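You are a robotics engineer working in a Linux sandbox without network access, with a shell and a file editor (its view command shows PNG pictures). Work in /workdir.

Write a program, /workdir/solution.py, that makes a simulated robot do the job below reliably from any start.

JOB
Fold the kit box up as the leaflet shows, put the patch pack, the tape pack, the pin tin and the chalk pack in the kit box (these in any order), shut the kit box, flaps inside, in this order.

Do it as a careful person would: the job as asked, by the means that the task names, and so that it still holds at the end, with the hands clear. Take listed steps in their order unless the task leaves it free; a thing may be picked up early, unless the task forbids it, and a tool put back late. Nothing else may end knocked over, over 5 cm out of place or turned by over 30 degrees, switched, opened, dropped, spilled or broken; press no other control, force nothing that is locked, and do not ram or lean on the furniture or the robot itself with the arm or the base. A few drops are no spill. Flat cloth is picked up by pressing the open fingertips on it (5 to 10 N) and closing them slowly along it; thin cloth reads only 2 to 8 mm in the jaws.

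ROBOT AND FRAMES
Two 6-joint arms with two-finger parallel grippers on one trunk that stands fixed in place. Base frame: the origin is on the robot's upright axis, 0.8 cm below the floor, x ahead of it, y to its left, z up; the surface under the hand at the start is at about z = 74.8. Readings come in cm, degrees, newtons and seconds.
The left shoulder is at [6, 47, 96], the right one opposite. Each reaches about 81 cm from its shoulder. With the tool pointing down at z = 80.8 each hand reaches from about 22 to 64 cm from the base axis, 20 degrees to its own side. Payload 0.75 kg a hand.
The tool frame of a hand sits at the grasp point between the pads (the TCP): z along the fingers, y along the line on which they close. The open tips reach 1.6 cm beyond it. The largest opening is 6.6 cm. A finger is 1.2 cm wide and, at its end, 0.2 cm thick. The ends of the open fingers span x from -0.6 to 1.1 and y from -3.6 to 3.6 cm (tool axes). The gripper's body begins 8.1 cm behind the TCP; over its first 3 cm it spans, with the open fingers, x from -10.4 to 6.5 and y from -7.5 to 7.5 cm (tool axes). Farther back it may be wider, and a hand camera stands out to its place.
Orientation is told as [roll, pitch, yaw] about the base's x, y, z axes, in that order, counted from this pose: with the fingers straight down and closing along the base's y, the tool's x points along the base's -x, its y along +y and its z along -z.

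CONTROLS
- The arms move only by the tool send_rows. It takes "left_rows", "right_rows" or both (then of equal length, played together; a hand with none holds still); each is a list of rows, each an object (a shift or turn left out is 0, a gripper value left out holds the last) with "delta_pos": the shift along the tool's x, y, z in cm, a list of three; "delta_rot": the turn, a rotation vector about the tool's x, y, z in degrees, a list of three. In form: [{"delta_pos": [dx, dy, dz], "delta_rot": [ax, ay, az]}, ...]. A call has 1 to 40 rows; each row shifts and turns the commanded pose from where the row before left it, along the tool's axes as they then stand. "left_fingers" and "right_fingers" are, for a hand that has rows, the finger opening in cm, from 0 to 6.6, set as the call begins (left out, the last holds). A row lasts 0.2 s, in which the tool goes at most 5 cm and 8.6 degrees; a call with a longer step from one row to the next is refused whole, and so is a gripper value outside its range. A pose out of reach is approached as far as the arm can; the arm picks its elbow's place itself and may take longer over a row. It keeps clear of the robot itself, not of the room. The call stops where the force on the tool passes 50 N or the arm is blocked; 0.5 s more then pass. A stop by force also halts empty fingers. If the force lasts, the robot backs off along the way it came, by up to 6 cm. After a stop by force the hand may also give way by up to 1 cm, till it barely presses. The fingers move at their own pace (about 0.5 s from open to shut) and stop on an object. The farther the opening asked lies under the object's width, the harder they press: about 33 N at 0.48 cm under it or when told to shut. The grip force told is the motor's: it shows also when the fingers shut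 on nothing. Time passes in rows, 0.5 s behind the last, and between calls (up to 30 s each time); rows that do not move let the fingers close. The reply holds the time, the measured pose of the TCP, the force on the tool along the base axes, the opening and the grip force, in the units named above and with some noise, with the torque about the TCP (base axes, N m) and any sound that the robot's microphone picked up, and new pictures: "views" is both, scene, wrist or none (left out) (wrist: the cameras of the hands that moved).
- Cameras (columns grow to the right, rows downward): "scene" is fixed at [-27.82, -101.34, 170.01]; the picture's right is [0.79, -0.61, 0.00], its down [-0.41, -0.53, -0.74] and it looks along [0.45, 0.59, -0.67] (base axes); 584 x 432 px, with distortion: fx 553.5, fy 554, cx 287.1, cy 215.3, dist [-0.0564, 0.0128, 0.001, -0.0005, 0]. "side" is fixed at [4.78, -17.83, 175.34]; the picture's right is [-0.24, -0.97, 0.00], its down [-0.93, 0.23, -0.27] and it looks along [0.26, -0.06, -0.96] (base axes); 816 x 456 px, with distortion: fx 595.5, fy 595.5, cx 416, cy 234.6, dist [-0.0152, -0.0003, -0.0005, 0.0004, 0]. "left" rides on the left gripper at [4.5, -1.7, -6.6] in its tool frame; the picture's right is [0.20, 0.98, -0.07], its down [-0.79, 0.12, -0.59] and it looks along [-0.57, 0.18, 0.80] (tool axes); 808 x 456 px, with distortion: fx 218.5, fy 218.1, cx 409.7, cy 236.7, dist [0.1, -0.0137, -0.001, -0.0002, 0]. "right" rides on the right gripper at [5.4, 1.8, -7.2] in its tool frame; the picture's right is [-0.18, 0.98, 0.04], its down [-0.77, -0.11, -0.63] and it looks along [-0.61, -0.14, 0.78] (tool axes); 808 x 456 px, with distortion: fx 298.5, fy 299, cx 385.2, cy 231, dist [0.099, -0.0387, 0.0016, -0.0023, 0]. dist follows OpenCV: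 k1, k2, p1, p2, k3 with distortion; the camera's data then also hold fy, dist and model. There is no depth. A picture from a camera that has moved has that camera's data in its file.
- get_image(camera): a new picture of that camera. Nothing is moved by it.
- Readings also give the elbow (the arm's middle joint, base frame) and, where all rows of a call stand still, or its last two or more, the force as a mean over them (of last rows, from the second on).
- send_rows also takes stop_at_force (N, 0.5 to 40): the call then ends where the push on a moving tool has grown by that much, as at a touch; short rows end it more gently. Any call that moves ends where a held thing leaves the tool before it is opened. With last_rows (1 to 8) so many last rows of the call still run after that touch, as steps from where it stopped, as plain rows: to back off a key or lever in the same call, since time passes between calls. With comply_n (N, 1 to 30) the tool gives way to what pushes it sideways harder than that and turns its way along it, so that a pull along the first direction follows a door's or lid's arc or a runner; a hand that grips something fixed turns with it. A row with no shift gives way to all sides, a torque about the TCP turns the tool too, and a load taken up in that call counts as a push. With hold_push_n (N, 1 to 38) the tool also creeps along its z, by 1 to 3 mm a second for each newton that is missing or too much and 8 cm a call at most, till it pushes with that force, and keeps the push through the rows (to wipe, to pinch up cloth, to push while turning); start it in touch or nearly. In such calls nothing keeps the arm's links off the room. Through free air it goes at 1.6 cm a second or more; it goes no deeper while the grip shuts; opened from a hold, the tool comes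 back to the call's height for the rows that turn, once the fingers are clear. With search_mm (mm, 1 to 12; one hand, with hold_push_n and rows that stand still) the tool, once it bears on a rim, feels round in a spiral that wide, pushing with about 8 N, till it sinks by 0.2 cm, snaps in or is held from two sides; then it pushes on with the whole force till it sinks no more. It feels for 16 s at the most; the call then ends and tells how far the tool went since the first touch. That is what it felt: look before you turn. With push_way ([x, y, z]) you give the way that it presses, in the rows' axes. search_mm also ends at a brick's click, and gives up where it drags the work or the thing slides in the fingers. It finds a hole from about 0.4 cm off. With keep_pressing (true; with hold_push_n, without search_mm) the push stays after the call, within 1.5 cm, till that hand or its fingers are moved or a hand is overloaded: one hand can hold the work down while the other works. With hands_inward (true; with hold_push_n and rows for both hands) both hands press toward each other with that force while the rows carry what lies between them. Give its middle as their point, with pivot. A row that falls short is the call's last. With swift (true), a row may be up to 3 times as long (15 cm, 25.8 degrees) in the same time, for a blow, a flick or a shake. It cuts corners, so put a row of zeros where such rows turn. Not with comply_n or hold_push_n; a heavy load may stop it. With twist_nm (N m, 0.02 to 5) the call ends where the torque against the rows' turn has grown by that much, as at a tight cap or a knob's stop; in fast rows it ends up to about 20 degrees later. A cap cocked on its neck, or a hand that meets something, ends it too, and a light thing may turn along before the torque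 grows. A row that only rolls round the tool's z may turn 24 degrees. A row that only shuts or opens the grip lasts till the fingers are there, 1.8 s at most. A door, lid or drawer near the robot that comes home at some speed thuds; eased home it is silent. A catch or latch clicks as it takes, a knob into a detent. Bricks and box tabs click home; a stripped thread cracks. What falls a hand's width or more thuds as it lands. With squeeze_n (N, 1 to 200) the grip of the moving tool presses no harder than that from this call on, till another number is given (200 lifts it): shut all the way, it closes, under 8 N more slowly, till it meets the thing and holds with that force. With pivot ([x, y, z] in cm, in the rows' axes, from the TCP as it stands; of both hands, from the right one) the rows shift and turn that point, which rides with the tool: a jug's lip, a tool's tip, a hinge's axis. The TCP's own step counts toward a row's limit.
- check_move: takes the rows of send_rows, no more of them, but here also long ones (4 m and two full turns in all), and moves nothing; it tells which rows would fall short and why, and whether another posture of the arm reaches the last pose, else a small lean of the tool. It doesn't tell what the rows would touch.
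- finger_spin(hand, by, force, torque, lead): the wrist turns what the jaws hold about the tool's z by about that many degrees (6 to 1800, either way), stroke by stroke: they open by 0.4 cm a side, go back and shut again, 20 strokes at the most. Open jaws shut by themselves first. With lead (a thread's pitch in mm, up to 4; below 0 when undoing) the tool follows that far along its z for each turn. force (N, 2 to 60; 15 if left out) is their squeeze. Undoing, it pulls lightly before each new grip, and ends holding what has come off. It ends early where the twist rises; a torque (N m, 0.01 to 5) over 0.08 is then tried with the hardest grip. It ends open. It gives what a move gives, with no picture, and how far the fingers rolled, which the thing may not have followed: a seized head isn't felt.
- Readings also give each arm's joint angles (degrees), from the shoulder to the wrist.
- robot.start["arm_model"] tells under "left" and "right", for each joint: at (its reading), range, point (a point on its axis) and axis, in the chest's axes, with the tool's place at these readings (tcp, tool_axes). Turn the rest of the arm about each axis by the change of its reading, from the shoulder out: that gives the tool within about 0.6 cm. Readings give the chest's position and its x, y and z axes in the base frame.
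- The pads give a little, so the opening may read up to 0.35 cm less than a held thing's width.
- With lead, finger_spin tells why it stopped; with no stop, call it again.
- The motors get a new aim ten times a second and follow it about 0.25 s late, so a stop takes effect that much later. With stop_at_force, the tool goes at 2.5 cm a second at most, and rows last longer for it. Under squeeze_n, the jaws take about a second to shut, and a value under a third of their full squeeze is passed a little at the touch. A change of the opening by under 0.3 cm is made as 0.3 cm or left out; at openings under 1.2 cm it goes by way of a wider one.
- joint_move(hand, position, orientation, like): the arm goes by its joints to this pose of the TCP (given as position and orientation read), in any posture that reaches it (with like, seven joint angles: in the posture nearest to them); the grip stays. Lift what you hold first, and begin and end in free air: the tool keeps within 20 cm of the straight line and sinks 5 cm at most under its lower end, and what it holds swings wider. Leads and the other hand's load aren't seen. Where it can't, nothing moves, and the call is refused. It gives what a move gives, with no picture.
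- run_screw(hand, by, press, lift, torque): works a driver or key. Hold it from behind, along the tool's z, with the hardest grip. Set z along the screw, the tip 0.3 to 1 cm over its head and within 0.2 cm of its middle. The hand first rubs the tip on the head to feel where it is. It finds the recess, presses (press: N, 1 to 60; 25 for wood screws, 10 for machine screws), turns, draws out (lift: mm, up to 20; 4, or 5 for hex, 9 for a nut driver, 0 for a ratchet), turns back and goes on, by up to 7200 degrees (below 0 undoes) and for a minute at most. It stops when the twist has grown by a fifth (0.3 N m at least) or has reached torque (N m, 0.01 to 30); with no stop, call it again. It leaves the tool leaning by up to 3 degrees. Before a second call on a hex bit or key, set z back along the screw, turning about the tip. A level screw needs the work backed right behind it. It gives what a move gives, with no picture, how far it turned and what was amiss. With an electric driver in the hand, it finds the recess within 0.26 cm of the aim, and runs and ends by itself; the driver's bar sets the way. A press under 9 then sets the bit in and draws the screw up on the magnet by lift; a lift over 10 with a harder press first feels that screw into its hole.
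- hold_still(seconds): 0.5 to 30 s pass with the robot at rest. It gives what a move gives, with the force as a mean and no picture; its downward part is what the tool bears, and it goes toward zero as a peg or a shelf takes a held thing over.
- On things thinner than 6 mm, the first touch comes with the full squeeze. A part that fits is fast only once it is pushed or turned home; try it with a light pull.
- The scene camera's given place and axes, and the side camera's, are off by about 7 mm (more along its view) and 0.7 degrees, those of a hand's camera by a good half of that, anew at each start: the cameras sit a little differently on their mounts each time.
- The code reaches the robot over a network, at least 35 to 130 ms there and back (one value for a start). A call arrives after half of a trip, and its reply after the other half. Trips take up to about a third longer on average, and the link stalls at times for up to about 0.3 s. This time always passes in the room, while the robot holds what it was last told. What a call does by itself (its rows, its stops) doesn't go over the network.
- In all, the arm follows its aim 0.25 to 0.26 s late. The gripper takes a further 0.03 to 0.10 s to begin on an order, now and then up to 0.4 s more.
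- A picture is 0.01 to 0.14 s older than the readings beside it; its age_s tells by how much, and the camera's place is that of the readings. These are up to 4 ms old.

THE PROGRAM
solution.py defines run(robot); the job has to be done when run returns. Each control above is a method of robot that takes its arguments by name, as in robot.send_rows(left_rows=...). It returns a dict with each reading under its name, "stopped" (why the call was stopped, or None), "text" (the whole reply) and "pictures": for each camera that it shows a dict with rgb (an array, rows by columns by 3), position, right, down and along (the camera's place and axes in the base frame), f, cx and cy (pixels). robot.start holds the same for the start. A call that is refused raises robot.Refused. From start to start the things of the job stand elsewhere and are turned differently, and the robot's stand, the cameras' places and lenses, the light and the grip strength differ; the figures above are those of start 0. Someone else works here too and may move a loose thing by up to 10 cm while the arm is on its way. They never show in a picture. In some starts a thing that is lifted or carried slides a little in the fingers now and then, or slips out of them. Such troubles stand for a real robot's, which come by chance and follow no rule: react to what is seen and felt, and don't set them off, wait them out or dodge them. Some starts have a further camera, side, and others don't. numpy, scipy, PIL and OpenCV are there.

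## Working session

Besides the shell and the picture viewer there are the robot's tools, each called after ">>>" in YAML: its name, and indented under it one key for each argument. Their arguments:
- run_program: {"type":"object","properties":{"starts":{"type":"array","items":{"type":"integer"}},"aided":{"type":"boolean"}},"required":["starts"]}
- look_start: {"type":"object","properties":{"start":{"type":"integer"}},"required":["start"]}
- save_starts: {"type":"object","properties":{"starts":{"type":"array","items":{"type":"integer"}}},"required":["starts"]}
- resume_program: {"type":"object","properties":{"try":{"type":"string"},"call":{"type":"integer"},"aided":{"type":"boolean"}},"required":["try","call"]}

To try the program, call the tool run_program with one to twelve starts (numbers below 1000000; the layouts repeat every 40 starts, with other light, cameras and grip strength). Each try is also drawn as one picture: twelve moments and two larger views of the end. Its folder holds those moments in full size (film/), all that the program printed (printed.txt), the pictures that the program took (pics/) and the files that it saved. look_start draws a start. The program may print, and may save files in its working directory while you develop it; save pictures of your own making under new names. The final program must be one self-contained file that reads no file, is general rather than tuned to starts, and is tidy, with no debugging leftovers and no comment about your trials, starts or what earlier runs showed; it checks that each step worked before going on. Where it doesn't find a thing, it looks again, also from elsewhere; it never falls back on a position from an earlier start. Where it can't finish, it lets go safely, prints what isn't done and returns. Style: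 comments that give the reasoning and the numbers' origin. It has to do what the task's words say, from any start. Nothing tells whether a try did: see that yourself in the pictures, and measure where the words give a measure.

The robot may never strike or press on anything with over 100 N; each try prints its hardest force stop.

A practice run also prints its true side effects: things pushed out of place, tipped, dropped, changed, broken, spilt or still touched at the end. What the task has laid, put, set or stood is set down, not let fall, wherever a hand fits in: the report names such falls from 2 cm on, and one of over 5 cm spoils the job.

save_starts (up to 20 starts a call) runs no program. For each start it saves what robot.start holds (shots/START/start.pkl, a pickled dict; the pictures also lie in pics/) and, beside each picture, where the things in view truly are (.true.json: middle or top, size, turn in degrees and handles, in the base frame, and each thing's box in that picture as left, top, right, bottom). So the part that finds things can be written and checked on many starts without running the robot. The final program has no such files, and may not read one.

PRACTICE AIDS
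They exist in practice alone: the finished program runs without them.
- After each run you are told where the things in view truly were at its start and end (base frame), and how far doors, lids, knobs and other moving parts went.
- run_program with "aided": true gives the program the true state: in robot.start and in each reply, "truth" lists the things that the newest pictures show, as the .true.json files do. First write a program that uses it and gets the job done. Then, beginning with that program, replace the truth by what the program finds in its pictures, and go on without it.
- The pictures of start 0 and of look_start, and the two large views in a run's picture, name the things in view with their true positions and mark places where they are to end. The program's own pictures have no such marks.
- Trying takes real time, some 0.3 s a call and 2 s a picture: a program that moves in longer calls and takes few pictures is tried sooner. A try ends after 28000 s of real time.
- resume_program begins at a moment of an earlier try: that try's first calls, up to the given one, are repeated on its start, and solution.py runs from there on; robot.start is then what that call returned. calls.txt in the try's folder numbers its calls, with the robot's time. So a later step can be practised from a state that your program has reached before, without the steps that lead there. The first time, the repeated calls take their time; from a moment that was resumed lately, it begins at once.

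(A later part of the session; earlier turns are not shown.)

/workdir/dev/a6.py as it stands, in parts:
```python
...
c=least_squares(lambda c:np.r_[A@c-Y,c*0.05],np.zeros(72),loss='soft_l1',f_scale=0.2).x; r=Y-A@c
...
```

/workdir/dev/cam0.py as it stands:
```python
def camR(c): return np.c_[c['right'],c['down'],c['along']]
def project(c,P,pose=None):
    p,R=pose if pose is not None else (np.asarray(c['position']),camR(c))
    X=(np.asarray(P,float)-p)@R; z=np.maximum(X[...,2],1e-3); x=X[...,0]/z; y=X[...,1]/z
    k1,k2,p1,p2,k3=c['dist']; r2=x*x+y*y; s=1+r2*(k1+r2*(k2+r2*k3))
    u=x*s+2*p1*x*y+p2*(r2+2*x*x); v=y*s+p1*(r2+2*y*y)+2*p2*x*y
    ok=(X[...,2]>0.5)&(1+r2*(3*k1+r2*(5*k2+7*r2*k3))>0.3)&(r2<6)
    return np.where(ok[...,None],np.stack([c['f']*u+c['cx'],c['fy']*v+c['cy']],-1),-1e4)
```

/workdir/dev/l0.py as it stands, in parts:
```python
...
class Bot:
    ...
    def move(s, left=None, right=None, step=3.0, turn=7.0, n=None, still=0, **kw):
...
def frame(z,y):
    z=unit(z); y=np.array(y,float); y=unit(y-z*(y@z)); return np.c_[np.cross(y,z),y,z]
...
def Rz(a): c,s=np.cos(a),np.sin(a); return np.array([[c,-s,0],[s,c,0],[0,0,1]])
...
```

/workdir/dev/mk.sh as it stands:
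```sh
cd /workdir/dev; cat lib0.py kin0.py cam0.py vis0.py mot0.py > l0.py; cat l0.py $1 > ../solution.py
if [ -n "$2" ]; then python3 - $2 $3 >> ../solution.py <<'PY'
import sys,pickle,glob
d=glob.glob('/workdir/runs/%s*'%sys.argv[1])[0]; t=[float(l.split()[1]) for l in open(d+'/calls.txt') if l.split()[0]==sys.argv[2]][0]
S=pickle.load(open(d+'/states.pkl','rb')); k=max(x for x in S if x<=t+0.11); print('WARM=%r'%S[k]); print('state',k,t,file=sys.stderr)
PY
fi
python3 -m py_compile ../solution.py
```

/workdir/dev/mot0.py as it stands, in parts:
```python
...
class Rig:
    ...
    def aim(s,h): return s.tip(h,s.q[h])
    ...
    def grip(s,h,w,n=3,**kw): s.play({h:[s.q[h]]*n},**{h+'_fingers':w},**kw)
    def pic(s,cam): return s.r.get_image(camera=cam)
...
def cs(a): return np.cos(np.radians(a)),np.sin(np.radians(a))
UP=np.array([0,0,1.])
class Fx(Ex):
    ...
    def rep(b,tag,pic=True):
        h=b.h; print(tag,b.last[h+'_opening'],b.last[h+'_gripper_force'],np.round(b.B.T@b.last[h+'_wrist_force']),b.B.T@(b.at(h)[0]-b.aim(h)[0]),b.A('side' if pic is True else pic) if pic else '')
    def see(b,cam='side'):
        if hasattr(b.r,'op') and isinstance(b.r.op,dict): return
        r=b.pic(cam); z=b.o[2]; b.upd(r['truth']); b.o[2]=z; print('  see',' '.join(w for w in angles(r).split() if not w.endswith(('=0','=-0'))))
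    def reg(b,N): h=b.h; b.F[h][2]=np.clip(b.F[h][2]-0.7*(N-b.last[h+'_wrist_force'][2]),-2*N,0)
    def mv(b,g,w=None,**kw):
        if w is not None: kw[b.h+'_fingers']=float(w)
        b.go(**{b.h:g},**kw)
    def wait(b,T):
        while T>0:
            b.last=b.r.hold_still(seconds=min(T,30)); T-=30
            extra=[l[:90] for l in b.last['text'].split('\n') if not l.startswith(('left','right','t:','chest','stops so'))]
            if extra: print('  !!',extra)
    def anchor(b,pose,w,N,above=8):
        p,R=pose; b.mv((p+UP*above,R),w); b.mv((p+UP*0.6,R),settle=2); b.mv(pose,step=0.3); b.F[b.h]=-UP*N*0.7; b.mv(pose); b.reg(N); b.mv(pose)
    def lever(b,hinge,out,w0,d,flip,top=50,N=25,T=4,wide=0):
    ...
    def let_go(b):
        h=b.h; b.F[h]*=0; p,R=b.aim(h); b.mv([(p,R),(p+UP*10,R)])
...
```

>>> resume_program:
  try: "027_start21"
  call: 342
  aided: true

```text
start 21: the program crashed; ended at 741 s after 75 calls; force stops 0; side effects: none; picture: runs/029_start21/film.png
truly, at the start (base frame, cm): kit box middle [38.5, -10.6, 73.6], turned 170.0 degrees; patch pack middle [35.7, 28.8, 74.5], turned 119.0 degrees; kit box inside top [38.5, -10.7, 73.7], turned 170.0 degrees; tape pack middle [48.7, 17.7, 74.3], turned -111.0 degrees; pin tin middle [60.0, 18.8, 74.4], turned 78.0 degrees; chalk pack middle [56.2, 28.8, 74.4], turned -41.0 degrees; kit box right side middle [27.4, -8.5, 73.6], turned to -0.0 degrees (shut 90.0, open 0.0); kit box front wall middle [40.5, 0.1, 73.6], turned to -0.0 degrees (shut 90.0, open 0.0); kit box right front ear middle [29.4, 2.0, 73.6], turned to -0.0 degrees (shut 90.0, open 0.0); kit box wall top middle [41.0, 3.0, 73.6], turned to -0.0 degrees (shut 90.0, open 0.0); kit box inner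 wall middle [41.6, 5.9, 73.6], turned to -0.0 degrees (shut 90.0, open 0.0); kit box back wall middle [36.6, -21.2, 73.6], turned to -0.0 degrees (shut 90.0, open 0.0); kit box right back ear middle [25.5, -19.1, 73.6], turned to 0.0 degrees (shut 90.0, open 0.0); kit box left side middle [49.7, -12.6, 73.6], turned to -0.0 degrees (shut 90.0, open 0.0); side wall middle [50.2, 37.9, 79.5], turned -90.0 degrees; kit box left front ear middle [51.6, -2.0, 73.6], turned to -0.0 degrees (shut 90.0, open 0.0)
truly, at the end (base frame, cm): kit box middle [34.5, -9.2, 73.6], turned 175.0 degrees; patch pack middle [35.7, 28.8, 74.5], turned 119.0 degrees; kit box inside top [34.5, -9.3, 73.8], turned 175.0 degrees; tape pack middle [48.7, 17.7, 74.3], turned -111.0 degrees; pin tin middle [60.0, 18.8, 74.4], turned 78.0 degrees; chalk pack middle [56.2, 28.8, 74.4], turned -41.0 degrees; kit box wall top middle [35.1, -1.3, 79.0], turned to 78.7 degrees (shut 90.0, open 0.0); kit box front wall middle [35.2, -1.0, 76.3], turned to 89.6 degrees (shut 90.0, open 0.0); kit box inner wall middle [35.1, -1.7, 76.4], turned to 100.4 degrees (shut 90.0, open 0.0); kit box right back ear middle [27.6, -17.9, 76.3], turned to 61.5 degrees (shut 90.0, open 0.0); kit box right lid wing middle [22.5, -29.7, 73.6], turned to 0.3 degrees (shut 90.0, open 0.0); kit box lid middle [32.8, -30.2, 73.6], turned to -0.0 degrees (shut 90.0, open 0.0); kit box back wall middle [33.6, -20.0, 73.6], turned to -0.0 degrees (shut 90.0, open 0.0); kit box left lid wing middle [41.1, -31.2, 75.6], turned to 84.1 degrees (shut 90.0, open 0.0); kit box left back ear middle [39.7, -18.3, 76.3], turned to 73.0 degrees (shut 90.0, open 0.0); kit box lid flap middle [32.0, -40.0, 73.6], turned to 0.1 degrees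 (shut 90.0, open 0.0)
truly, parts that move: kit box right side turns from 90 (shut) to 0 (open) degrees: -0 at the start, -0 to 88.7 on the way, 88.7 at the end; kit box front wall turns from 90 (shut) to 0 (open) degrees: -0 at the start, -0 to 90.5 on the way, 89.6 at the end; kit box right front ear turns from 90 (shut) to 0 (open) degrees: -0 at the start, -0 to -0 on the way, -0 at the end; kit box wall top turns from 90 (shut) to 0 (open) degrees: -0 at the start, -0 to 79 on the way, 78.7 at the end; kit box inner wall turns from 90 (shut) to 0 (open) degrees: -0 at the start, -0 to 100.5 on the way, 100.4 at the end; kit box back wall turns from 90 (shut) to 0 (open) degrees: -0 at the start, -0 to 0.1 on the way, -0 at the end; kit box right back ear turns from 90 (shut) to 0 (open) degrees: 0 at the start, 0 to 61.5 on the way, 61.5 at the end; kit box left side turns from 90 (shut) to 0 (open) degrees: -0 at the start, -0 to 88.7 on the way, 88.7 at the end
  see box [35.3, -8.9, 73.6] y175.0 t0 fw=90 iw=100 ls=89 rbe=61 rs=89 wt=79
press 0.0 0.1 [-3.  2. 13.] [-0.07 -0.12 -0.1 ] box [35.3,-8.9,73.6] y175.0 t0 fw=90 iw=100 lbe=73 llw=0 ls=89 l=-0 lf=0 rlw=0 rs=89 wt=79
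push 25 0.0 0.0 [-2.  2. 18.] [-0.   -0.1  -0.04] l=0
push 35 0.0 0.0 [-1.  1. 26.] [-0.06 -0.14 -0.05] 
push 42 0.0 0.0 [ 0.  1. 34.] [ 0.01 -0.12 -0.05] 
free 0.0 0.1 [ 1. -1. -2.] [-0.04 -0.03  0.46] [35.3,-8.8,73.6] bw=-0 rbe=61
later 0.0 0.0 [ 0. -0. -2.] [-0.04 -0.04  0.51] ls=89
squeeze 5.68 8.3 [-2. -1. 24.] [-0.14 -0.13 -0.14] 
lifted 4.86 9.0 [ 1.  1. 29.] [-0.18  0.02 -0.12] [35.4,-8.8,73.6] lbe=73 llw=66
gripped 0.21 33.1 [ 2.  2. -2.] [-0.37 -0.35 -0.58] 
over 0.19 33.1 [1. 0. 5.] [-0.34 -0.58 -0.51] [34.6,-9.1,73.6] y174.0 llw=144 rbe=62
  see box [34.5, -9.2, 73.6] y175.0 t0 fw=90 iw=100 lbe=73 llw=84 rbe=62 wt=79
squeeze 0.0 25.6 [-1.  0.  1.] [-0.59 -0.57  8.34] 
lifted 0.0 25.5 [-3. -2. -0.] [ 2.62  2.13 15.48] [34.5,-9.2,73.6] y175.0 llw=84 l=-0
gripped 0.0 0.0 [-2. -2. -1.] [ 2.78  3.36 17.35] 
Traceback (most recent call last):
  File "solution.py", line 303, in run
    b.fold([-8.2,-22.7,0],[-1,0,0],4.4,flip=1,top=140)
    ~~~~~~^^^^^^^^^^^^^^^^^^^^^^^^^^^^^^^^^^^^^^^^^^^^
  File "solution.py", line 254, in fold
    b.grip(h,0,squeeze_n=200); b.rep('gripped',0); assert b.last[h+'_opening']>0.1
                                                          ^^^^^^^^^^^^^^^^^^^^^^^^
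AssertionError
```

View /workdir/runs/029_start21/film.png

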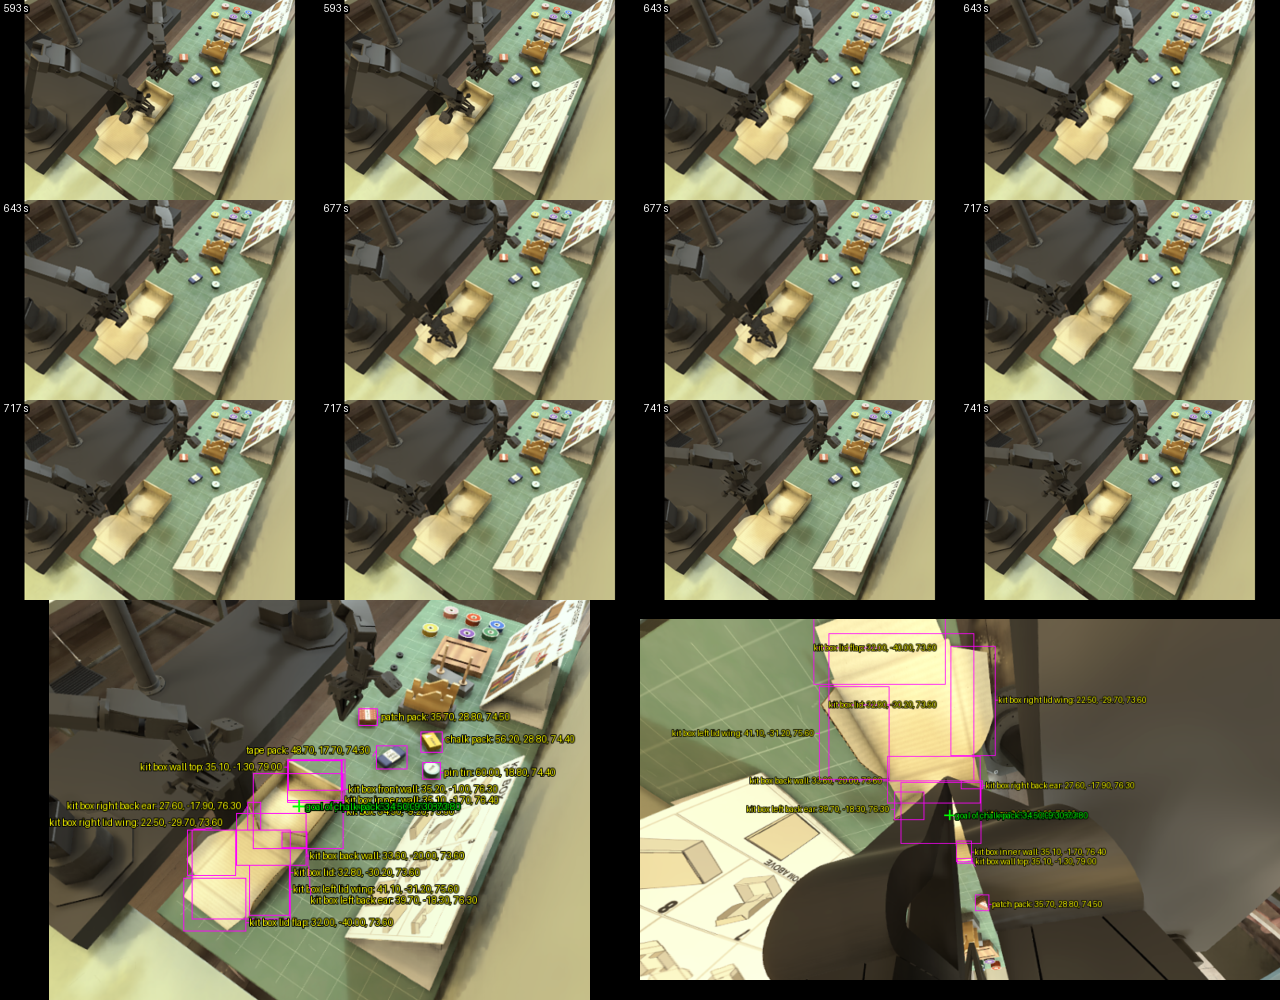

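```bash
cd /workdir/dev; cat top.py a4.py | head -60; python3 top.py 21 0 1 2 3 4 5 6; cat ../runs/029_start21/calls.txt | tail -80 | tr '\n' ';' | sed 's/ s send_rows//g'
```

```text
import sys
from l0 import *
from a4 import load
def topview(i,s=3.0):
    st,T=load(i); o,B=truth_box(list(T.values())); c=st['pictures']['side']
    ys=np.arange(50,-75,-1/s); xs=np.arange(85,0,-1/s); X,Y=np.meshgrid(xs,ys,indexing='ij')
    uv=project(c,np.stack([X,Y,np.full_like(X,o[2])],-1)).astype(np.float32)
    im=cv2.remap(np.ascontiguousarray(c['rgb'][...,::-1]),uv[...,0],uv[...,1],cv2.INTER_LINEAR)
    c=st['pictures']['scene']; uv2=project(c,np.stack([X,Y,np.full_like(X,o[2])],-1)).astype(np.float32)
    im2=cv2.remap(np.ascontiguousarray(c['rgb'][...,::-1]),uv2[...,0],uv2[...,1],cv2.INTER_LINEAR); m=im.sum(2)==0; im[m]=im2[m]
    px=lambda p:(int((50-p[1])*s),int((85-p[0])*s))
    for h in SH: cv2.circle(im,px(SH[h]),int(56*s),(255,255,0),1)
    cv2.putText(im,str(i),(4,16),0,0.6,(0,0,255),2)
    return im
if __name__=='__main__':
    I=[int(a) for a in sys.argv[1:]]; ims=[topview(i) for i in I]
    cv2.imwrite('../pics/m.png',np.vstack([np.hstack(ims[k:k+5]) for k in range(0,len(ims),5)]))
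from l0 import *
import json,glob
def load(i):
    s=pickle.load(open(f'../shots/{i}/start.pkl','rb')); T={}
    for f in glob.glob(f'../shots/{i}/pics/*.true.json'):
        for t in json.load(open(f))['things']: T[t['name']]=t
    return s,T
if __name__=='__main__':
    S=10
    Y,X=np.meshgrid(np.arange(-36*S,22*S+1)/S,np.arange(-16*S,16*S+1)/S)
    ims=[]
    for i in range(40):
        s,T=load(i); o,B=truth_box(T.values()); c=s['pictures']['side']
        print(i,[(k[:2],v['model'][0],int(v['f']),v['dist'][:2].tolist()) for k,v in s['pictures'].items() if k in('left','right') or v['model']!='radial']) if i<12 or any(v['model']!='radial' for v in s['pictures'].values()) else 0
        uv=project(c,o+np.stack([X,Y,X*0+0.3],-1)@B.T).astype(np.float32)
        ims.append(cv2.remap(c['rgb'],uv[...,0],uv[...,1],cv2.INTER_CUBIC))
    ref=ims[1][...,0].astype(np.float32); out=[];Ws=[]
    for im in ims:
        g=im[...,0].astype(np.float32)
        try:
            W=np.eye(2,3,dtype=np.float32)
            m=cv2.erode((im[...,1]>np.percentile(im[...,1],90)*0.42).astype(np.uint8),np.ones((9,9)))
            m=cv2.morphologyEx(m,cv2.MORPH_CLOSE,np.ones((21,21)))
            for bl in (21,5): cc,W=cv2.findTransformECC(ref,g,W,cv2.MOTION_AFFINE,(3,60,1e-6),m,bl)
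            if cc>0.85: out.append(cv2.warpAffine(g/np.percentile(g,85),W,g.shape[::-1],flags=cv2.INTER_CUBIC|cv2.WARP_INVERSE_MAP)); Ws.append(W)
        except cv2.error: pass
    W=np.median(Ws,0); print(len(out),W)
    A=cv2.warpAffine(np.percentile(out,60,axis=0).astype(np.float32),W*3,(580*3,320*3),flags=cv2.INTER_CUBIC)
    A=cv2.cvtColor(np.clip((A-0.3)*330,0,255).astype(np.uint8),cv2.COLOR_GRAY2BGR)
    for y in range(-36,23):
        for x in range(-16,17): cv2.circle(A,((y+36)*30,(x+16)*30),2 if x%5==0 and y%5==0 else 1,(0,0,255),-1)
        if y%5==0: cv2.putText(A,str(y),((y+36)*30-8,15),0,0.5,(0,255,255))
    for x in range(-15,16,5): cv2.putText(A,str(x),(0,(x+16)*30+4),0,0.5,(0,255,255))
    cv2.imwrite('../pics/p.png',A)
338 591.1;339 591.2 s get_image;340 592.6;341 592.7 s get_image;342 594.3;343 594.3 s get_image;344 596.5;345 596.6 s get_image;346 598.1;347 599.2;348 600.0;349 601.0;350 601.8;351 602.6;352 602.6 s get_image;353 603.8;354 608.4 s hold_still;355 608.4 s get_image;356 609.6;357 614.2 s hold_still;358 614.3 s get_image;359 615.5;360 620.0 s hold_still;361 620.1 s get_image;362 622.1;363 622.1 s get_image;364 642.7 s hold_still;365 642.8 s get_image;366 644.4;367 650.6;368 652.0;369 652.7;370 653.5;371 654.5;372 655.3;373 656.1;374 662.6;375 663.8;376 665.2;377 667.1;378 668.4;379 669.9;380 671.3;381 671.4 s get_image;382 675.9 s hold_still;383 677.1;384 679.8;385 680.6;386 682.2;387 686.2;388 687.4;389 690.3;390 690.4 s get_image;391 699.0 s hold_still;392 702.2;393 703.5;394 704.7;395 704.8 s get_image;396 707.0;397 707.8;398 708.5;399 709.3;400 710.3;401 711.0;402 711.9;403 716.8;404 718.2;405 719.6;406 721.0;407 722.4;408 723.9;409 725.3;410 725.4 s get_image;411 730.0 s hold_still;412 731.3;413 733.9;414 734.7;415 736.3;416 740.3;417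 741.4;Traceback (most recent call last):
  File "/workdir/dev/top.py", line 17, in <module>
    cv2.imwrite('../pics/m.png',np.vstack([np.hstack(ims[k:k+5]) for k in range(0,len(ims),5)]))
                                ~~~~~~~~~^^^^^^^^^^^^^^^^^^^^^^^^^^^^^^^^^^^^^^^^^^^^^^^^^^^^^^
    return _nx.concatenate(arrs, 0, dtype=dtype, casting=casting)
           ~~~~~~~~~~~~~~~^^^^^^^^^^^^^^^^^^^^^^^^^^^^^^^^^^^^^^^
ValueError: all the input array dimensions except for the concatenation axis must match exactly, but along dimension 1, the array at index 0 has size 1875 and the array at index 1 has size 1125
```

View /workdir/pics/m.png

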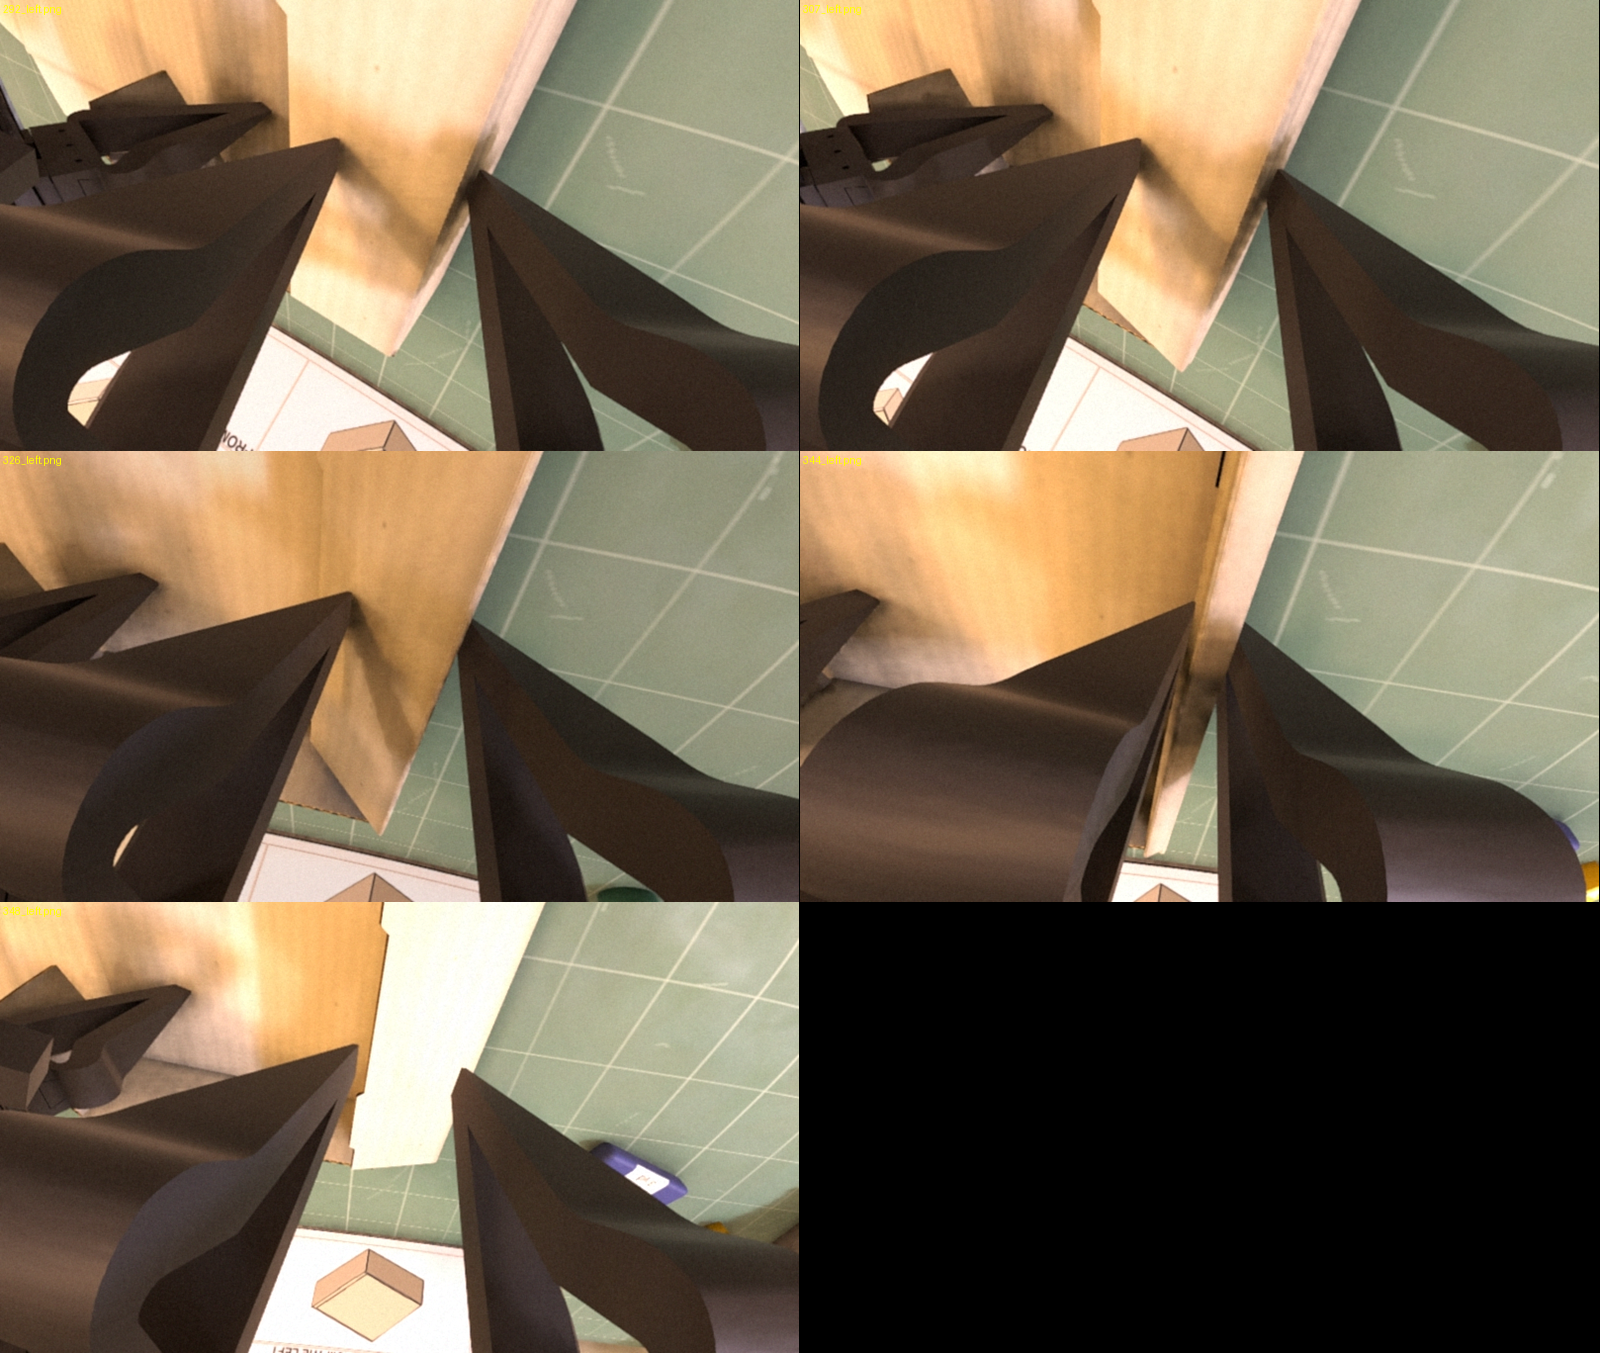

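```bash
cd /workdir/dev; python3 top.py 21 0 1 2 3 4 5 6 7 8 9 10 11 12 13 14 15 16 17 18
```

```text
(no output)
```

View /workdir/pics/m.png

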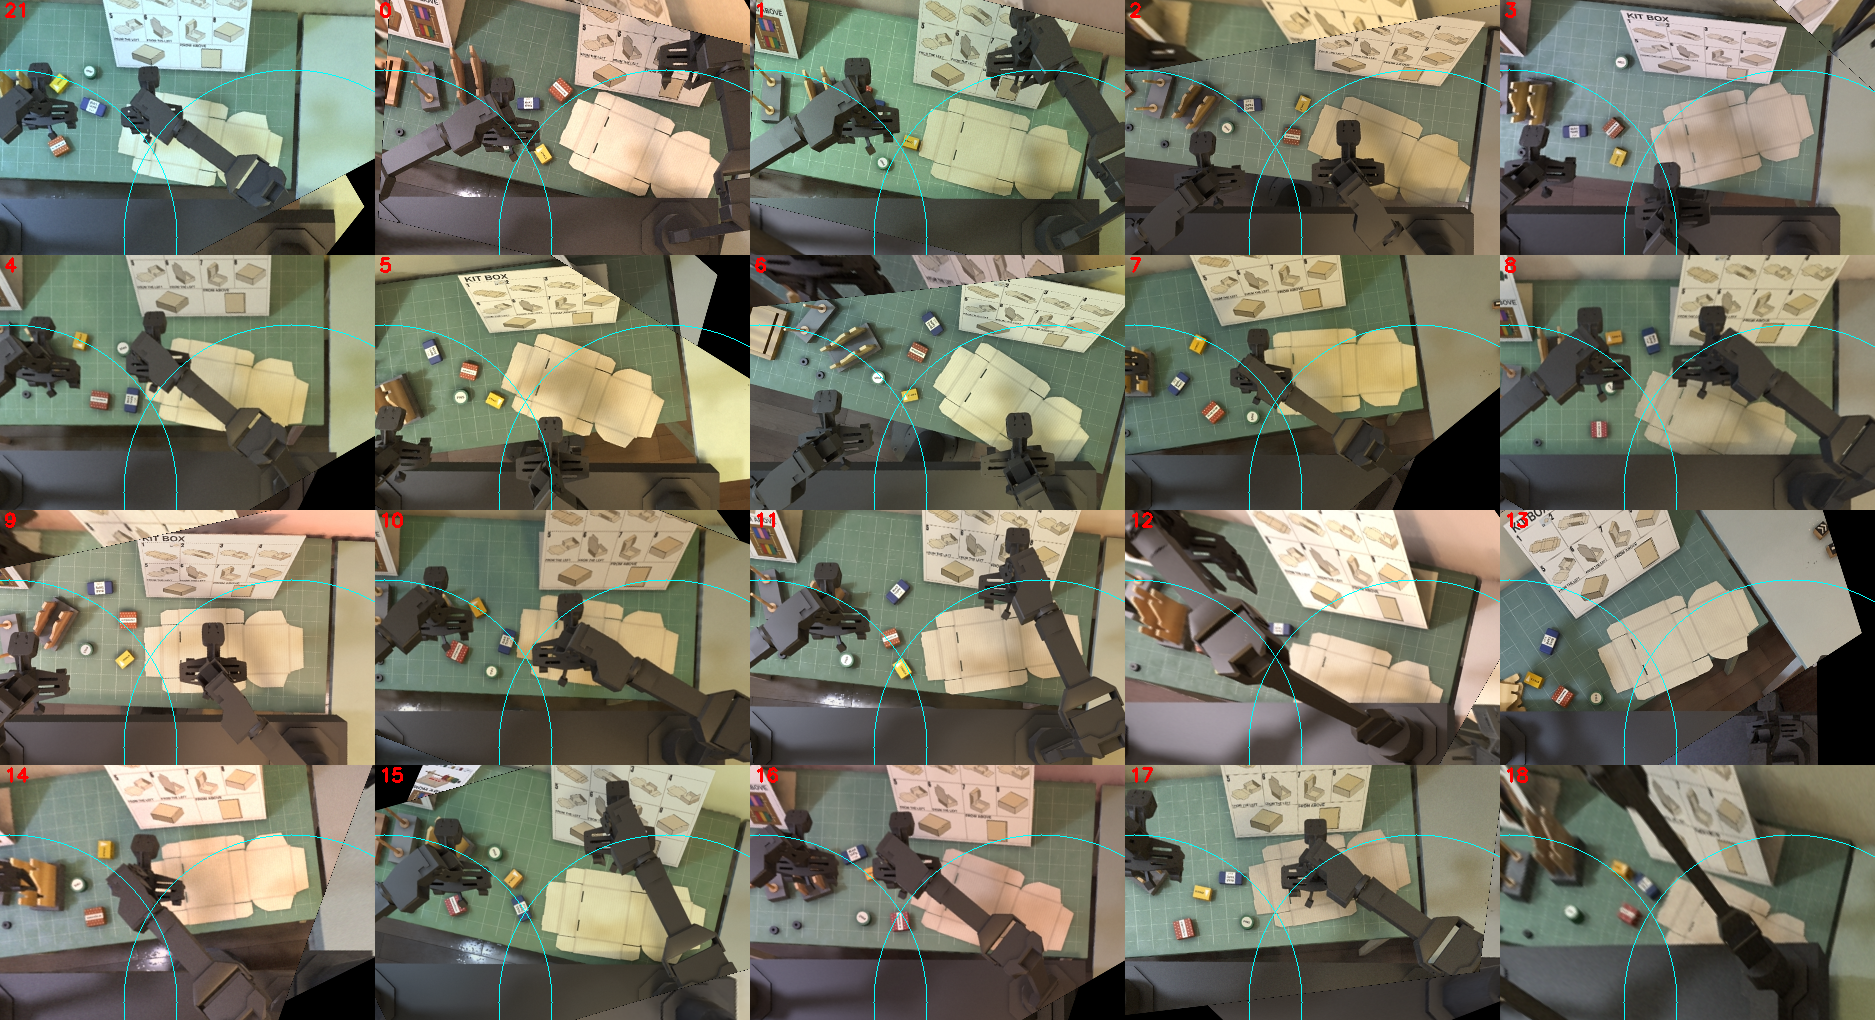

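```bash
cd /workdir/dev; cat >> mot0.py <<'EOF'
    def crease(b,hinge,out,flip,d,top=45,N=22,sq=14,v=1):
        h=b.h; hinge=np.array(hinge,float); out=np.array(out,float); al=np.cross(UP,out)
        def U(a): return out*cs(a)[0]+UP*cs(a)[1]
        def Q(phi,w,z=0.25): return b.P(hinge-out*d+UP*z+U(phi)*w/2,frame(np.cross(al,U(phi)),flip*U(phi)))
        b.anchor(Q(0,6.6),6.6,N,0.6 if np.linalg.norm(b.aim(h)[0]-Q(0,6.6)[0])<2 else 9); w=6.6
        for f,dw in ((0,.9),(12,.7),(22,.8),(30,1),(38,1),(top,1),(top,1),(top,1)):
            w=max(b.last[h+'_opening']-dw,0); b.reg(N); b.mv(Q(f,w+0.2),w,squeeze_n=sq,turn=3); b.rep('cr %d %.1f'%(f,w),bool(v))
        b.wait(8); b.rep('held')
        for f,w in ((top,2.5),(top,4),(30,5),(10,5)): b.reg(N); b.mv(Q(f,w),w)
        b.F[h]*=0; b.mv([Q(10,5,0.4),Q(0,5,9)]); b.see()
    def take(b):
        h=b.h; R=frame([0,0,-1],[0,1,0]); b.mv([b.P([0,7.85,12],R),b.P([0,7.85,3],R)],3,settle=1); b.grip(h,0,squeeze_n=200); b.rep('took',0)
    def carry(b,xy,yaw):
        h=b.h; p,R=b.aim(h); l=(b.B.T@(p-b.o),b.B.T@R); b.o=np.r_[xy,b.o[2]]; b.B=Rz(np.radians(yaw)); b.mv(b.P(*l),step=1,turn=3); b.see()
EOF
cat > e22.py <<'EOF'
def run(robot):
    b=Fx(robot); h='right'; X=np.array([1.,0,0]); Y=np.array([0,1.,0]); b.see()
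    p0,R0=b.cmd[h]
    def chk(p,R):
        P=[(p0,R0),(p+UP*15,R),(p,R)]
        r=robot.check_move(right_rows=[{'delta_pos':(a[1].T@(c[0]-a[0])).tolist(),'delta_rot':np.degrees(Rot.from_matrix(a[1].T@c[1]).as_rotvec()).tolist()} for a,c in zip(P,P[1:])]); return r
    t0=time.time()
    for x in (28,23): r=chk(np.array([x,-29,75.5]),frame(-UP,-X)); print(x,{k:v for k,v in r.items() if k!='pictures'},time.time()-t0)
    b.h='left'; b.take(); b.carry([40,-5],5); b.h=h
    b.lever(np.array([-8.2,-22.7,0]),-X,6.6,1.8,1,T=6); b.crease([-8.2,-22.7,0],-X,1,2.4)
    b.crease([8.2,-22.7,0],X,-1,3.6,top=35,v=0)
    b.lever(np.array([0,-28.8,0]),-Y,6.6,1.6,-1,T=6); b.crease([0,-28.8,0],-Y,-1,2.3,v=0)
    b.crease([0,-28.8,0],-Y,-1,4.0,top=32,v=0)
EOF
sh mk.sh e22.py 029 395
```

```text
state 704.7 704.8
```

>>> resume_program:
  try: "029_start21"
  call: 394
  aided: true

```text
start 21: the program ran to its end; ended at 909 s after 146 calls; force stops 0; side effects: kit box front is still touched; kit box inner is still touched; picture: runs/030_start21/film.png
truly, at the start (base frame, cm): kit box middle [38.5, -10.6, 73.6], turned 170.0 degrees; patch pack middle [35.7, 28.8, 74.5], turned 119.0 degrees; kit box inside top [38.5, -10.7, 73.7], turned 170.0 degrees; tape pack middle [48.7, 17.7, 74.3], turned -111.0 degrees; pin tin middle [60.0, 18.8, 74.4], turned 78.0 degrees; chalk pack middle [56.2, 28.8, 74.4], turned -41.0 degrees; kit box right side middle [27.4, -8.5, 73.6], turned to -0.0 degrees (shut 90.0, open 0.0); kit box front wall middle [40.5, 0.1, 73.6], turned to -0.0 degrees (shut 90.0, open 0.0); kit box right front ear middle [29.4, 2.0, 73.6], turned to -0.0 degrees (shut 90.0, open 0.0); kit box wall top middle [41.0, 3.0, 73.6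], turned to -0.0 degrees (shut 90.0, open 0.0); kit box inner wall middle [41.6, 5.9, 73.6], turned to -0.0 degrees (shut 90.0, open 0.0); kit box back wall middle [36.6, -21.2, 73.6], turned to -0.0 degrees (shut 90.0, open 0.0); kit box right back ear middle [25.5, -19.1, 73.6], turned to 0.0 degrees (shut 90.0, open 0.0); kit box left side middle [49.7, -12.6, 73.6], turned to -0.0 degrees (shut 90.0, open 0.0); side wall middle [50.2, 37.9, 79.5], turned -90.0 degrees; kit box left front ear middle [51.6, -2.0, 73.6], turned to -0.0 degrees (shut 90.0, open 0.0)
truly, at the end (base frame, cm): kit box middle [40.2, -4.6, 73.8], turned -174.0 degrees; patch pack middle [35.7, 28.8, 74.5], turned 119.0 degrees; kit box inside top [40.3, -4.8, 73.9], turned -174.0 degrees; tape pack middle [48.7, 17.7, 74.3], turned -111.0 degrees; pin tin middle [60.0, 18.8, 74.4], turned 78.0 degrees; chalk pack middle [56.2, 28.8, 74.4], turned -41.0 degrees; kit box wall top middle [39.4, 3.1, 79.2], turned to 76.1 degrees (shut 90.0, open 0.0); kit box inner wall middle [39.5, 2.8, 76.6], turned to 104.2 degrees (shut 90.0, open 0.0); kit box front wall middle [39.4, 3.5, 76.4], turned to 89.8 degrees (shut 90.0, open 0.0); kit box lid flap middle [43.2, -32.8, 75.8], turned to 100.6 degrees (shut 90.0, open 0.0); kit box lid middle [42.5, -25.6, 73.6], turned to 1.3 degrees (shut 90.0, open 0.0); kit box left side middle [48.9, -3.7, 76.4], turned to 88.6 degrees (shut 90.0, open 0.0); kit box right side middle [31.6, -5.6, 76.4], turned to 88.6 degrees (shut 90.0, open 0.0); kit box right lid wing middle [34.3, -26.8, 75.7], turned to 88.8 degrees (shut 90.0, open 0.0); kit box left lid wing middle [50.2, -25.2, 75.6], turned to 102.4 degrees (shut 90.0, open 0.0); kit box left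 back ear middle [47.0, -12.7, 76.5], turned to 73.0 degrees (shut 90.0, open 0.0)
truly, parts that move: kit box right side turns from 90 (shut) to 0 (open) degrees: -0 at the start, -0 to 88.7 on the way, 88.6 at the end; kit box front wall turns from 90 (shut) to 0 (open) degrees: -0 at the start, -0 to 90.5 on the way, 89.8 at the end; kit box right front ear turns from 90 (shut) to 0 (open) degrees: -0 at the start, -0 to -0 on the way, -0 at the end; kit box wall top turns from 90 (shut) to 0 (open) degrees: -0 at the start, -0 to 79 on the way, 76.1 at the end; kit box inner wall turns from 90 (shut) to 0 (open) degrees: -0 at the start, -0 to 104.2 on the way, 104.2 at the end; kit box back wall turns from 90 (shut) to 0 (open) degrees: -0 at the start, -2.1 to 0.1 on the way, -1.4 at the end; kit box right back ear turns from 90 (shut) to 0 (open) degrees: 0 at the start, 0 to 61.5 on the way, 61.5 at the end; kit box left side turns from 90 (shut) to 0 (open) degrees: -0 at the start, -0 to 88.7 on the way, 88.6 at the end
52 2.9 [-4. -1. 26.] [-0.18 -0.05 -0.06] rlw=75
cr 30 3.5 3.74 2.5 [-2. -1. 24.] [-0.21 -0.08 -0.02] rlw=92
cr 38 2.7 2.6 0.0 [-0. -1. 22.] [-0.14 -0.08 -0.12] [40.2,-4.6,73.7] rlw=112
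cr 45 1.6 1.41 0.1 [-0. -1. 22.] [-0.24 -0.05 -0.15] rlw=136
cr 45 0.4 0.82 25.3 [-7. -2. 27.] [-0.56 -0.13  0.03] [40.2,-4.7,73.7] rlw=155 wt=77
cr 45 0.0 0.8 24.4 [-7. -2. 27.] [-0.68 -0.12  0.18] 
held 0.8 24.2 [-5. -2. 28.] [-0.74 -0.15  0.14] 
  see box [40.3, -4.6, 73.7] y-174.0 t0 fw=90 iw=103 lbe=73 ls=89 l=1 rbe=62 rlw=92 rs=89 wt=77
cr 0 5.7 5.64 0.1 [5. 1. 9.] [-0.25 -0.11 -0.14] 
cr 12 4.9 4.86 0.0 [ 5.  3. 16.] [-0.14 -0.07 -0.12] 
cr 22 4.1 3.93 0.0 [ 4.  3. 22.] [-0.2  -0.04 -0.2 ] 
cr 30 2.9 2.87 0.1 [ 2.  1. 21.] [-0.07 -0.04 -0.11] 
cr 38 1.9 1.54 0.1 [-2. -1. 28.] [-0.2   0.08 -0.21] 
cr 35 0.5 0.74 10.6 [-2. -1. 22.] [0.06 0.07 0.02] 
cr 35 0.0 0.76 12.7 [ 7.  1. 25.] [0.18 0.08 0.08] 
cr 35 0.0 0.76 13.7 [ 4.  1. 22.] [0.19 0.05 0.09] 
held 0.74 12.7 [ 3.  0. 22.] [0.19 0.06 0.09] [40.4,-4.6,73.8] y-173.0 bw=-2 llw=170 l=2 rlw=89
  see box [40.3, -4.6, 73.7] y-174.0 t0 bw=-1 fw=90 iw=103 lbe=73 llw=102 ls=89 l=1 rs=89 wt=77
squeeze 6.06 9.2 [-1.  0. 18.] [ 0.13  0.15 -0.13] 
lifted 5.04 9.0 [ 3. -1. 25.] [ 0.15 -0.04 -0.11] [40.3,-4.6,73.8] y-174.0 iw=104 llw=102 lf=71
cr 0 5.7 5.79 0.1 [-1. -2. 19.] [ 0.02  0.04 -0.17] 
cr 12 5.1 5.13 1.4 [-2. -1. 25.] [ 0.02  0.05 -0.17] 
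cr 22 4.3 4.33 1.1 [-2. -2. 24.] [ 0.08 -0.12 -0.1 ] 
cr 30 3.3 3.17 0.0 [ 1.  0. 23.] [ 0.04 -0.1  -0.18] 
cr 38 2.2 2.01 0.0 [ 1. -1. 23.] [-0.02 -0.13 -0.15] 
cr 45 1.0 0.89 0.2 [ 0. -1. 23.] [-0.01 -0.15 -0.16] 
cr 45 0.0 0.84 20.8 [-2. -4. 27.] [-0.05 -0.5   0.15] 
cr 45 0.0 0.84 21.0 [-1. -4. 25.] [-0.02 -0.49  0.17] 
held 0.82 21.3 [ 0. -2. 26.] [-0.02 -0.5   0.15] [40.2,-4.7,73.8] lf=155 wt=76
  see box [40.2, -4.7, 73.8] y-174.0 t0 fw=90 iw=104 lbe=73 llw=102 ls=89 l=1 lf=93 rlw=89 rs=89 wt=76
cr 0 5.7 5.83 0.0 [-4. -1. 20.] [-0.26 -0.1  -0.15] 
cr 12 5.1 5.04 0.1 [-5. -1. 25.] [-0.23 -0.01 -0.12] 
cr 22 4.2 4.14 0.1 [-4. -2. 25.] [-0.23 -0.03 -0.09] 
cr 30 3.1 3.14 0.0 [-4. -2. 26.] [-0.23 -0.05 -0.1 ] 
cr 38 2.1 2.05 0.1 [-2. -0. 24.] [-0.23 -0.04 -0.12] 
cr 32 1.0 1.04 3.8 [ 3.  2. 13.] [-0.26 -0.12 -0.01] 
cr 32 0.0 1.03 17.5 [-6. -4. 32.] [-0.24 -0.51  0.16] 
cr 32 0.0 1.03 17.7 [-6. -3. 29.] [-0.29 -0.54  0.11] 
held 1.01 17.0 [-5. -3. 27.] [-0.29 -0.54  0.11] lf=167
  see box [40.2, -4.6, 73.8] y-174.0 t0 fw=90 iw=104 lbe=73 llw=102 ls=89 l=1 lf=101 rlw=89 rs=89 wt=76
```

```bash
cd /workdir; head -12 runs/030_start21/printed.txt | cut -c1-700; tail -2 runs/030_start21/calls.txt
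```

```text
  see box [34.5, -9.2, 73.6] y175.0 t0 fw=90 iw=100 lbe=73 llw=84 rbe=62 wt=79
28 {'stopped': None, 'text': 'every row is in reach', 'every row is in reach': '', 'truth': [{'name': 'kit box', 'centre': [34.5, -9.2, 73.6], 'size': [17.3, 16.3, 0.3], 'yaw': 175.0, 'tilt': 0, 'foot_top_z': [73.4, 73.8]}, {'name': 'patch pack', 'centre': [35.7, 28.8, 74.5], 'size': [5.2, 5.2, 2.1], 'yaw': 119.0, 'tilt': 0, 'foot_top_z': [73.4, 75.6]}, {'name': 'kit box inside', 'top': [34.5, -9.3, 73.8], 'size': [14.6, 12.6], 'yaw': 175.0}, {'name': 'tape pack', 'centre': [48.7, 17.7, 74.3], 'size': [8.1, 4.0, 1.7], 'yaw': -111.0, 'tilt': 0, 'foot_top_z': [73.4, 75.2]}, {'name': 'pin tin', 'centre': [60.0, 18.8, 74.4], 'size': [4.4, 4.4, 2.0], 'yaw': 78.0, 'tilt': 0, 'foot_top_z': [73.4, 7
23 {'stopped': None, 'text': "right hand would fall short: row 2 (row 2: the arm would meet the robot's body; short by 1.4 cm and 0.0 degrees; no clear posture reaches the last pose from here; it does with the tool turned by [0.0, 15.0, 0.0] degrees about the base axes)", 'right hand would fall short': "row 2 (row 2: the arm would meet the robot's body; short by 1.4 cm and 0.0 degrees; no clear posture reaches the last pose from here; it does with the tool turned by [0.0, 15.0, 0.0] degrees about the base axes)", 'truth': [{'name': 'kit box', 'centre': [34.5, -9.2, 73.6], 'size': [17.3, 16.3, 0.3], 'yaw': 175.0, 'tilt': 0, 'foot_top_z': [73.4, 73.8]}, {'name': 'patch pack', 'centre': [35.7, 
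took 0.84 33.0 [-4.  5.  1.] [ 0.03 -0.06  0.14] 
  see box [40.4, -4.6, 73.8] y-174.0 t0 fw=90 iw=102 lbe=73 llw=84 ls=89 rs=89 wt=78
squeeze 5.97 9.2 [-1. -0. 17.] [ 0.37  0.02 -0.11] 
lifted 5.05 9.7 [ 3.  1. 24.] [-0.1  -0.02 -0.16] box [40.4,-4.6,73.7] y-174.0 t0 bw=-1 fw=90 iw=103 ls=89 l=1 lf=0 rbe=62 rlw=68 rs=89 wt=78
cr 0 5.6 5.6 0.1 [-5. -2. 21.] [-0.01 -0.09 -0.1 ] [40.3,-4.6,73.7] rlw=38
cr 12 4.9 5.11 2.5 [-4. -2. 23.] [-0.14 -0.04 -0.08] rlw=58
cr 22 4.3 4.52 2.9 [-4. -1. 26.] [-0.18 -0.05 -0.06] rlw=75
cr 30 3.5 3.74 2.5 [-2. -1. 24.] [-0.21 -0.08 -0.02] rlw=92
cr 38 2.7 2.6 0.0 [-0. -1. 22.] [-0.14 -0.08 -0.12] [40.2,-4.6,73.7] rlw=112
539 908.7 s send_rows
540 908.7 s get_image
```

```bash
cd /workdir/dev; cat >> mot0.py <<'EOF'
    def lidpt(b,bw,tot,s,d,X=0):
        def U(a): return np.array([0,-cs(a)[0],cs(a)[1]])
        return np.array([X,-8.16,0.15])+U(bw)*5.29+U(tot)*s+U(tot+90)*d
def tiltX(t,flip=1): return frame([0,cs(t)[1],-cs(t)[0]],[flip,0,0])
EOF
cat > e23.py <<'EOF'
def run(robot):
    b=Fx(robot); h='right'; b.see()
    b.h='left'; b.F['left']=-UP*8; b.mv(b.aim('left')); b.h=h
    def G(a): return b.P(b.lidpt(a,a,9,2.3,-8.15),tiltX(42-a*0.55))
    p,R=G(0); b.mv([(p+UP*9,R),G(0)],2.0,settle=1); b.grip(h,0,n=5,squeeze_n=10); b.rep('grip')
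    for a in (10,20,35,50,70,90): b.mv([G(x) for x in (a-5,a)],step=0.8); b.rep('bw %d'%a)
    b.wait(8); b.rep('held'); b.mv([G(x) for x in range(85,54,-5)]); b.rep('back'); b.grip(h,2); p,R=b.aim(h); b.mv((p+UP*12,R)); b.see()
    b.mv(b.P([0,-27,26],tiltX(30)))
    b.h='left'; b.F['left']*=0; b.grip('left',3); b.let_go(); b.anchor(b.P([0,7.3,6.0],tiltX(-50,-1)),6.6,18,6); b.rep('hold'); b.h=h
    def C(bw,tot,t=30,d=-0.6): return b.P(b.lidpt(bw,tot,11.5,d),tiltX(t))
    b.mv(C(45,45,d=-1),5)
    for L in (((54,54),(60,67),(66,80)),((72,95),(78,110)),((84,122),(88,135)),((90,143),(91,150))):
        b.mv([C(*x) for x in L],step=0.8); b.rep('close %s'%(L[-1],))
    b.pic('left'); b.mv(C(82,150),step=0.4); b.rep('pull')
    b.h='left'; b.F['left']*=0; p,R=b.aim('left'); b.mv([(p+UP*0.7,R),(p+UP*1+b.B[:,1]*6,R)]); b.pic('left'); b.h=h
    for x in ((82,158),(82,166),(86,173),(90,180)): b.mv(C(*x),step=0.4); b.rep('close %s'%(x,)); b.pic('left')
    for N in (10,20): b.reg(N); b.mv(C(93,180),still=3); b.rep('press')
    b.let_go(); b.see(); b.wait(15); b.see(); b.pic('left')
EOF
sh mk.sh e23.py 030 539
```

```text
state 908.7 908.7
```

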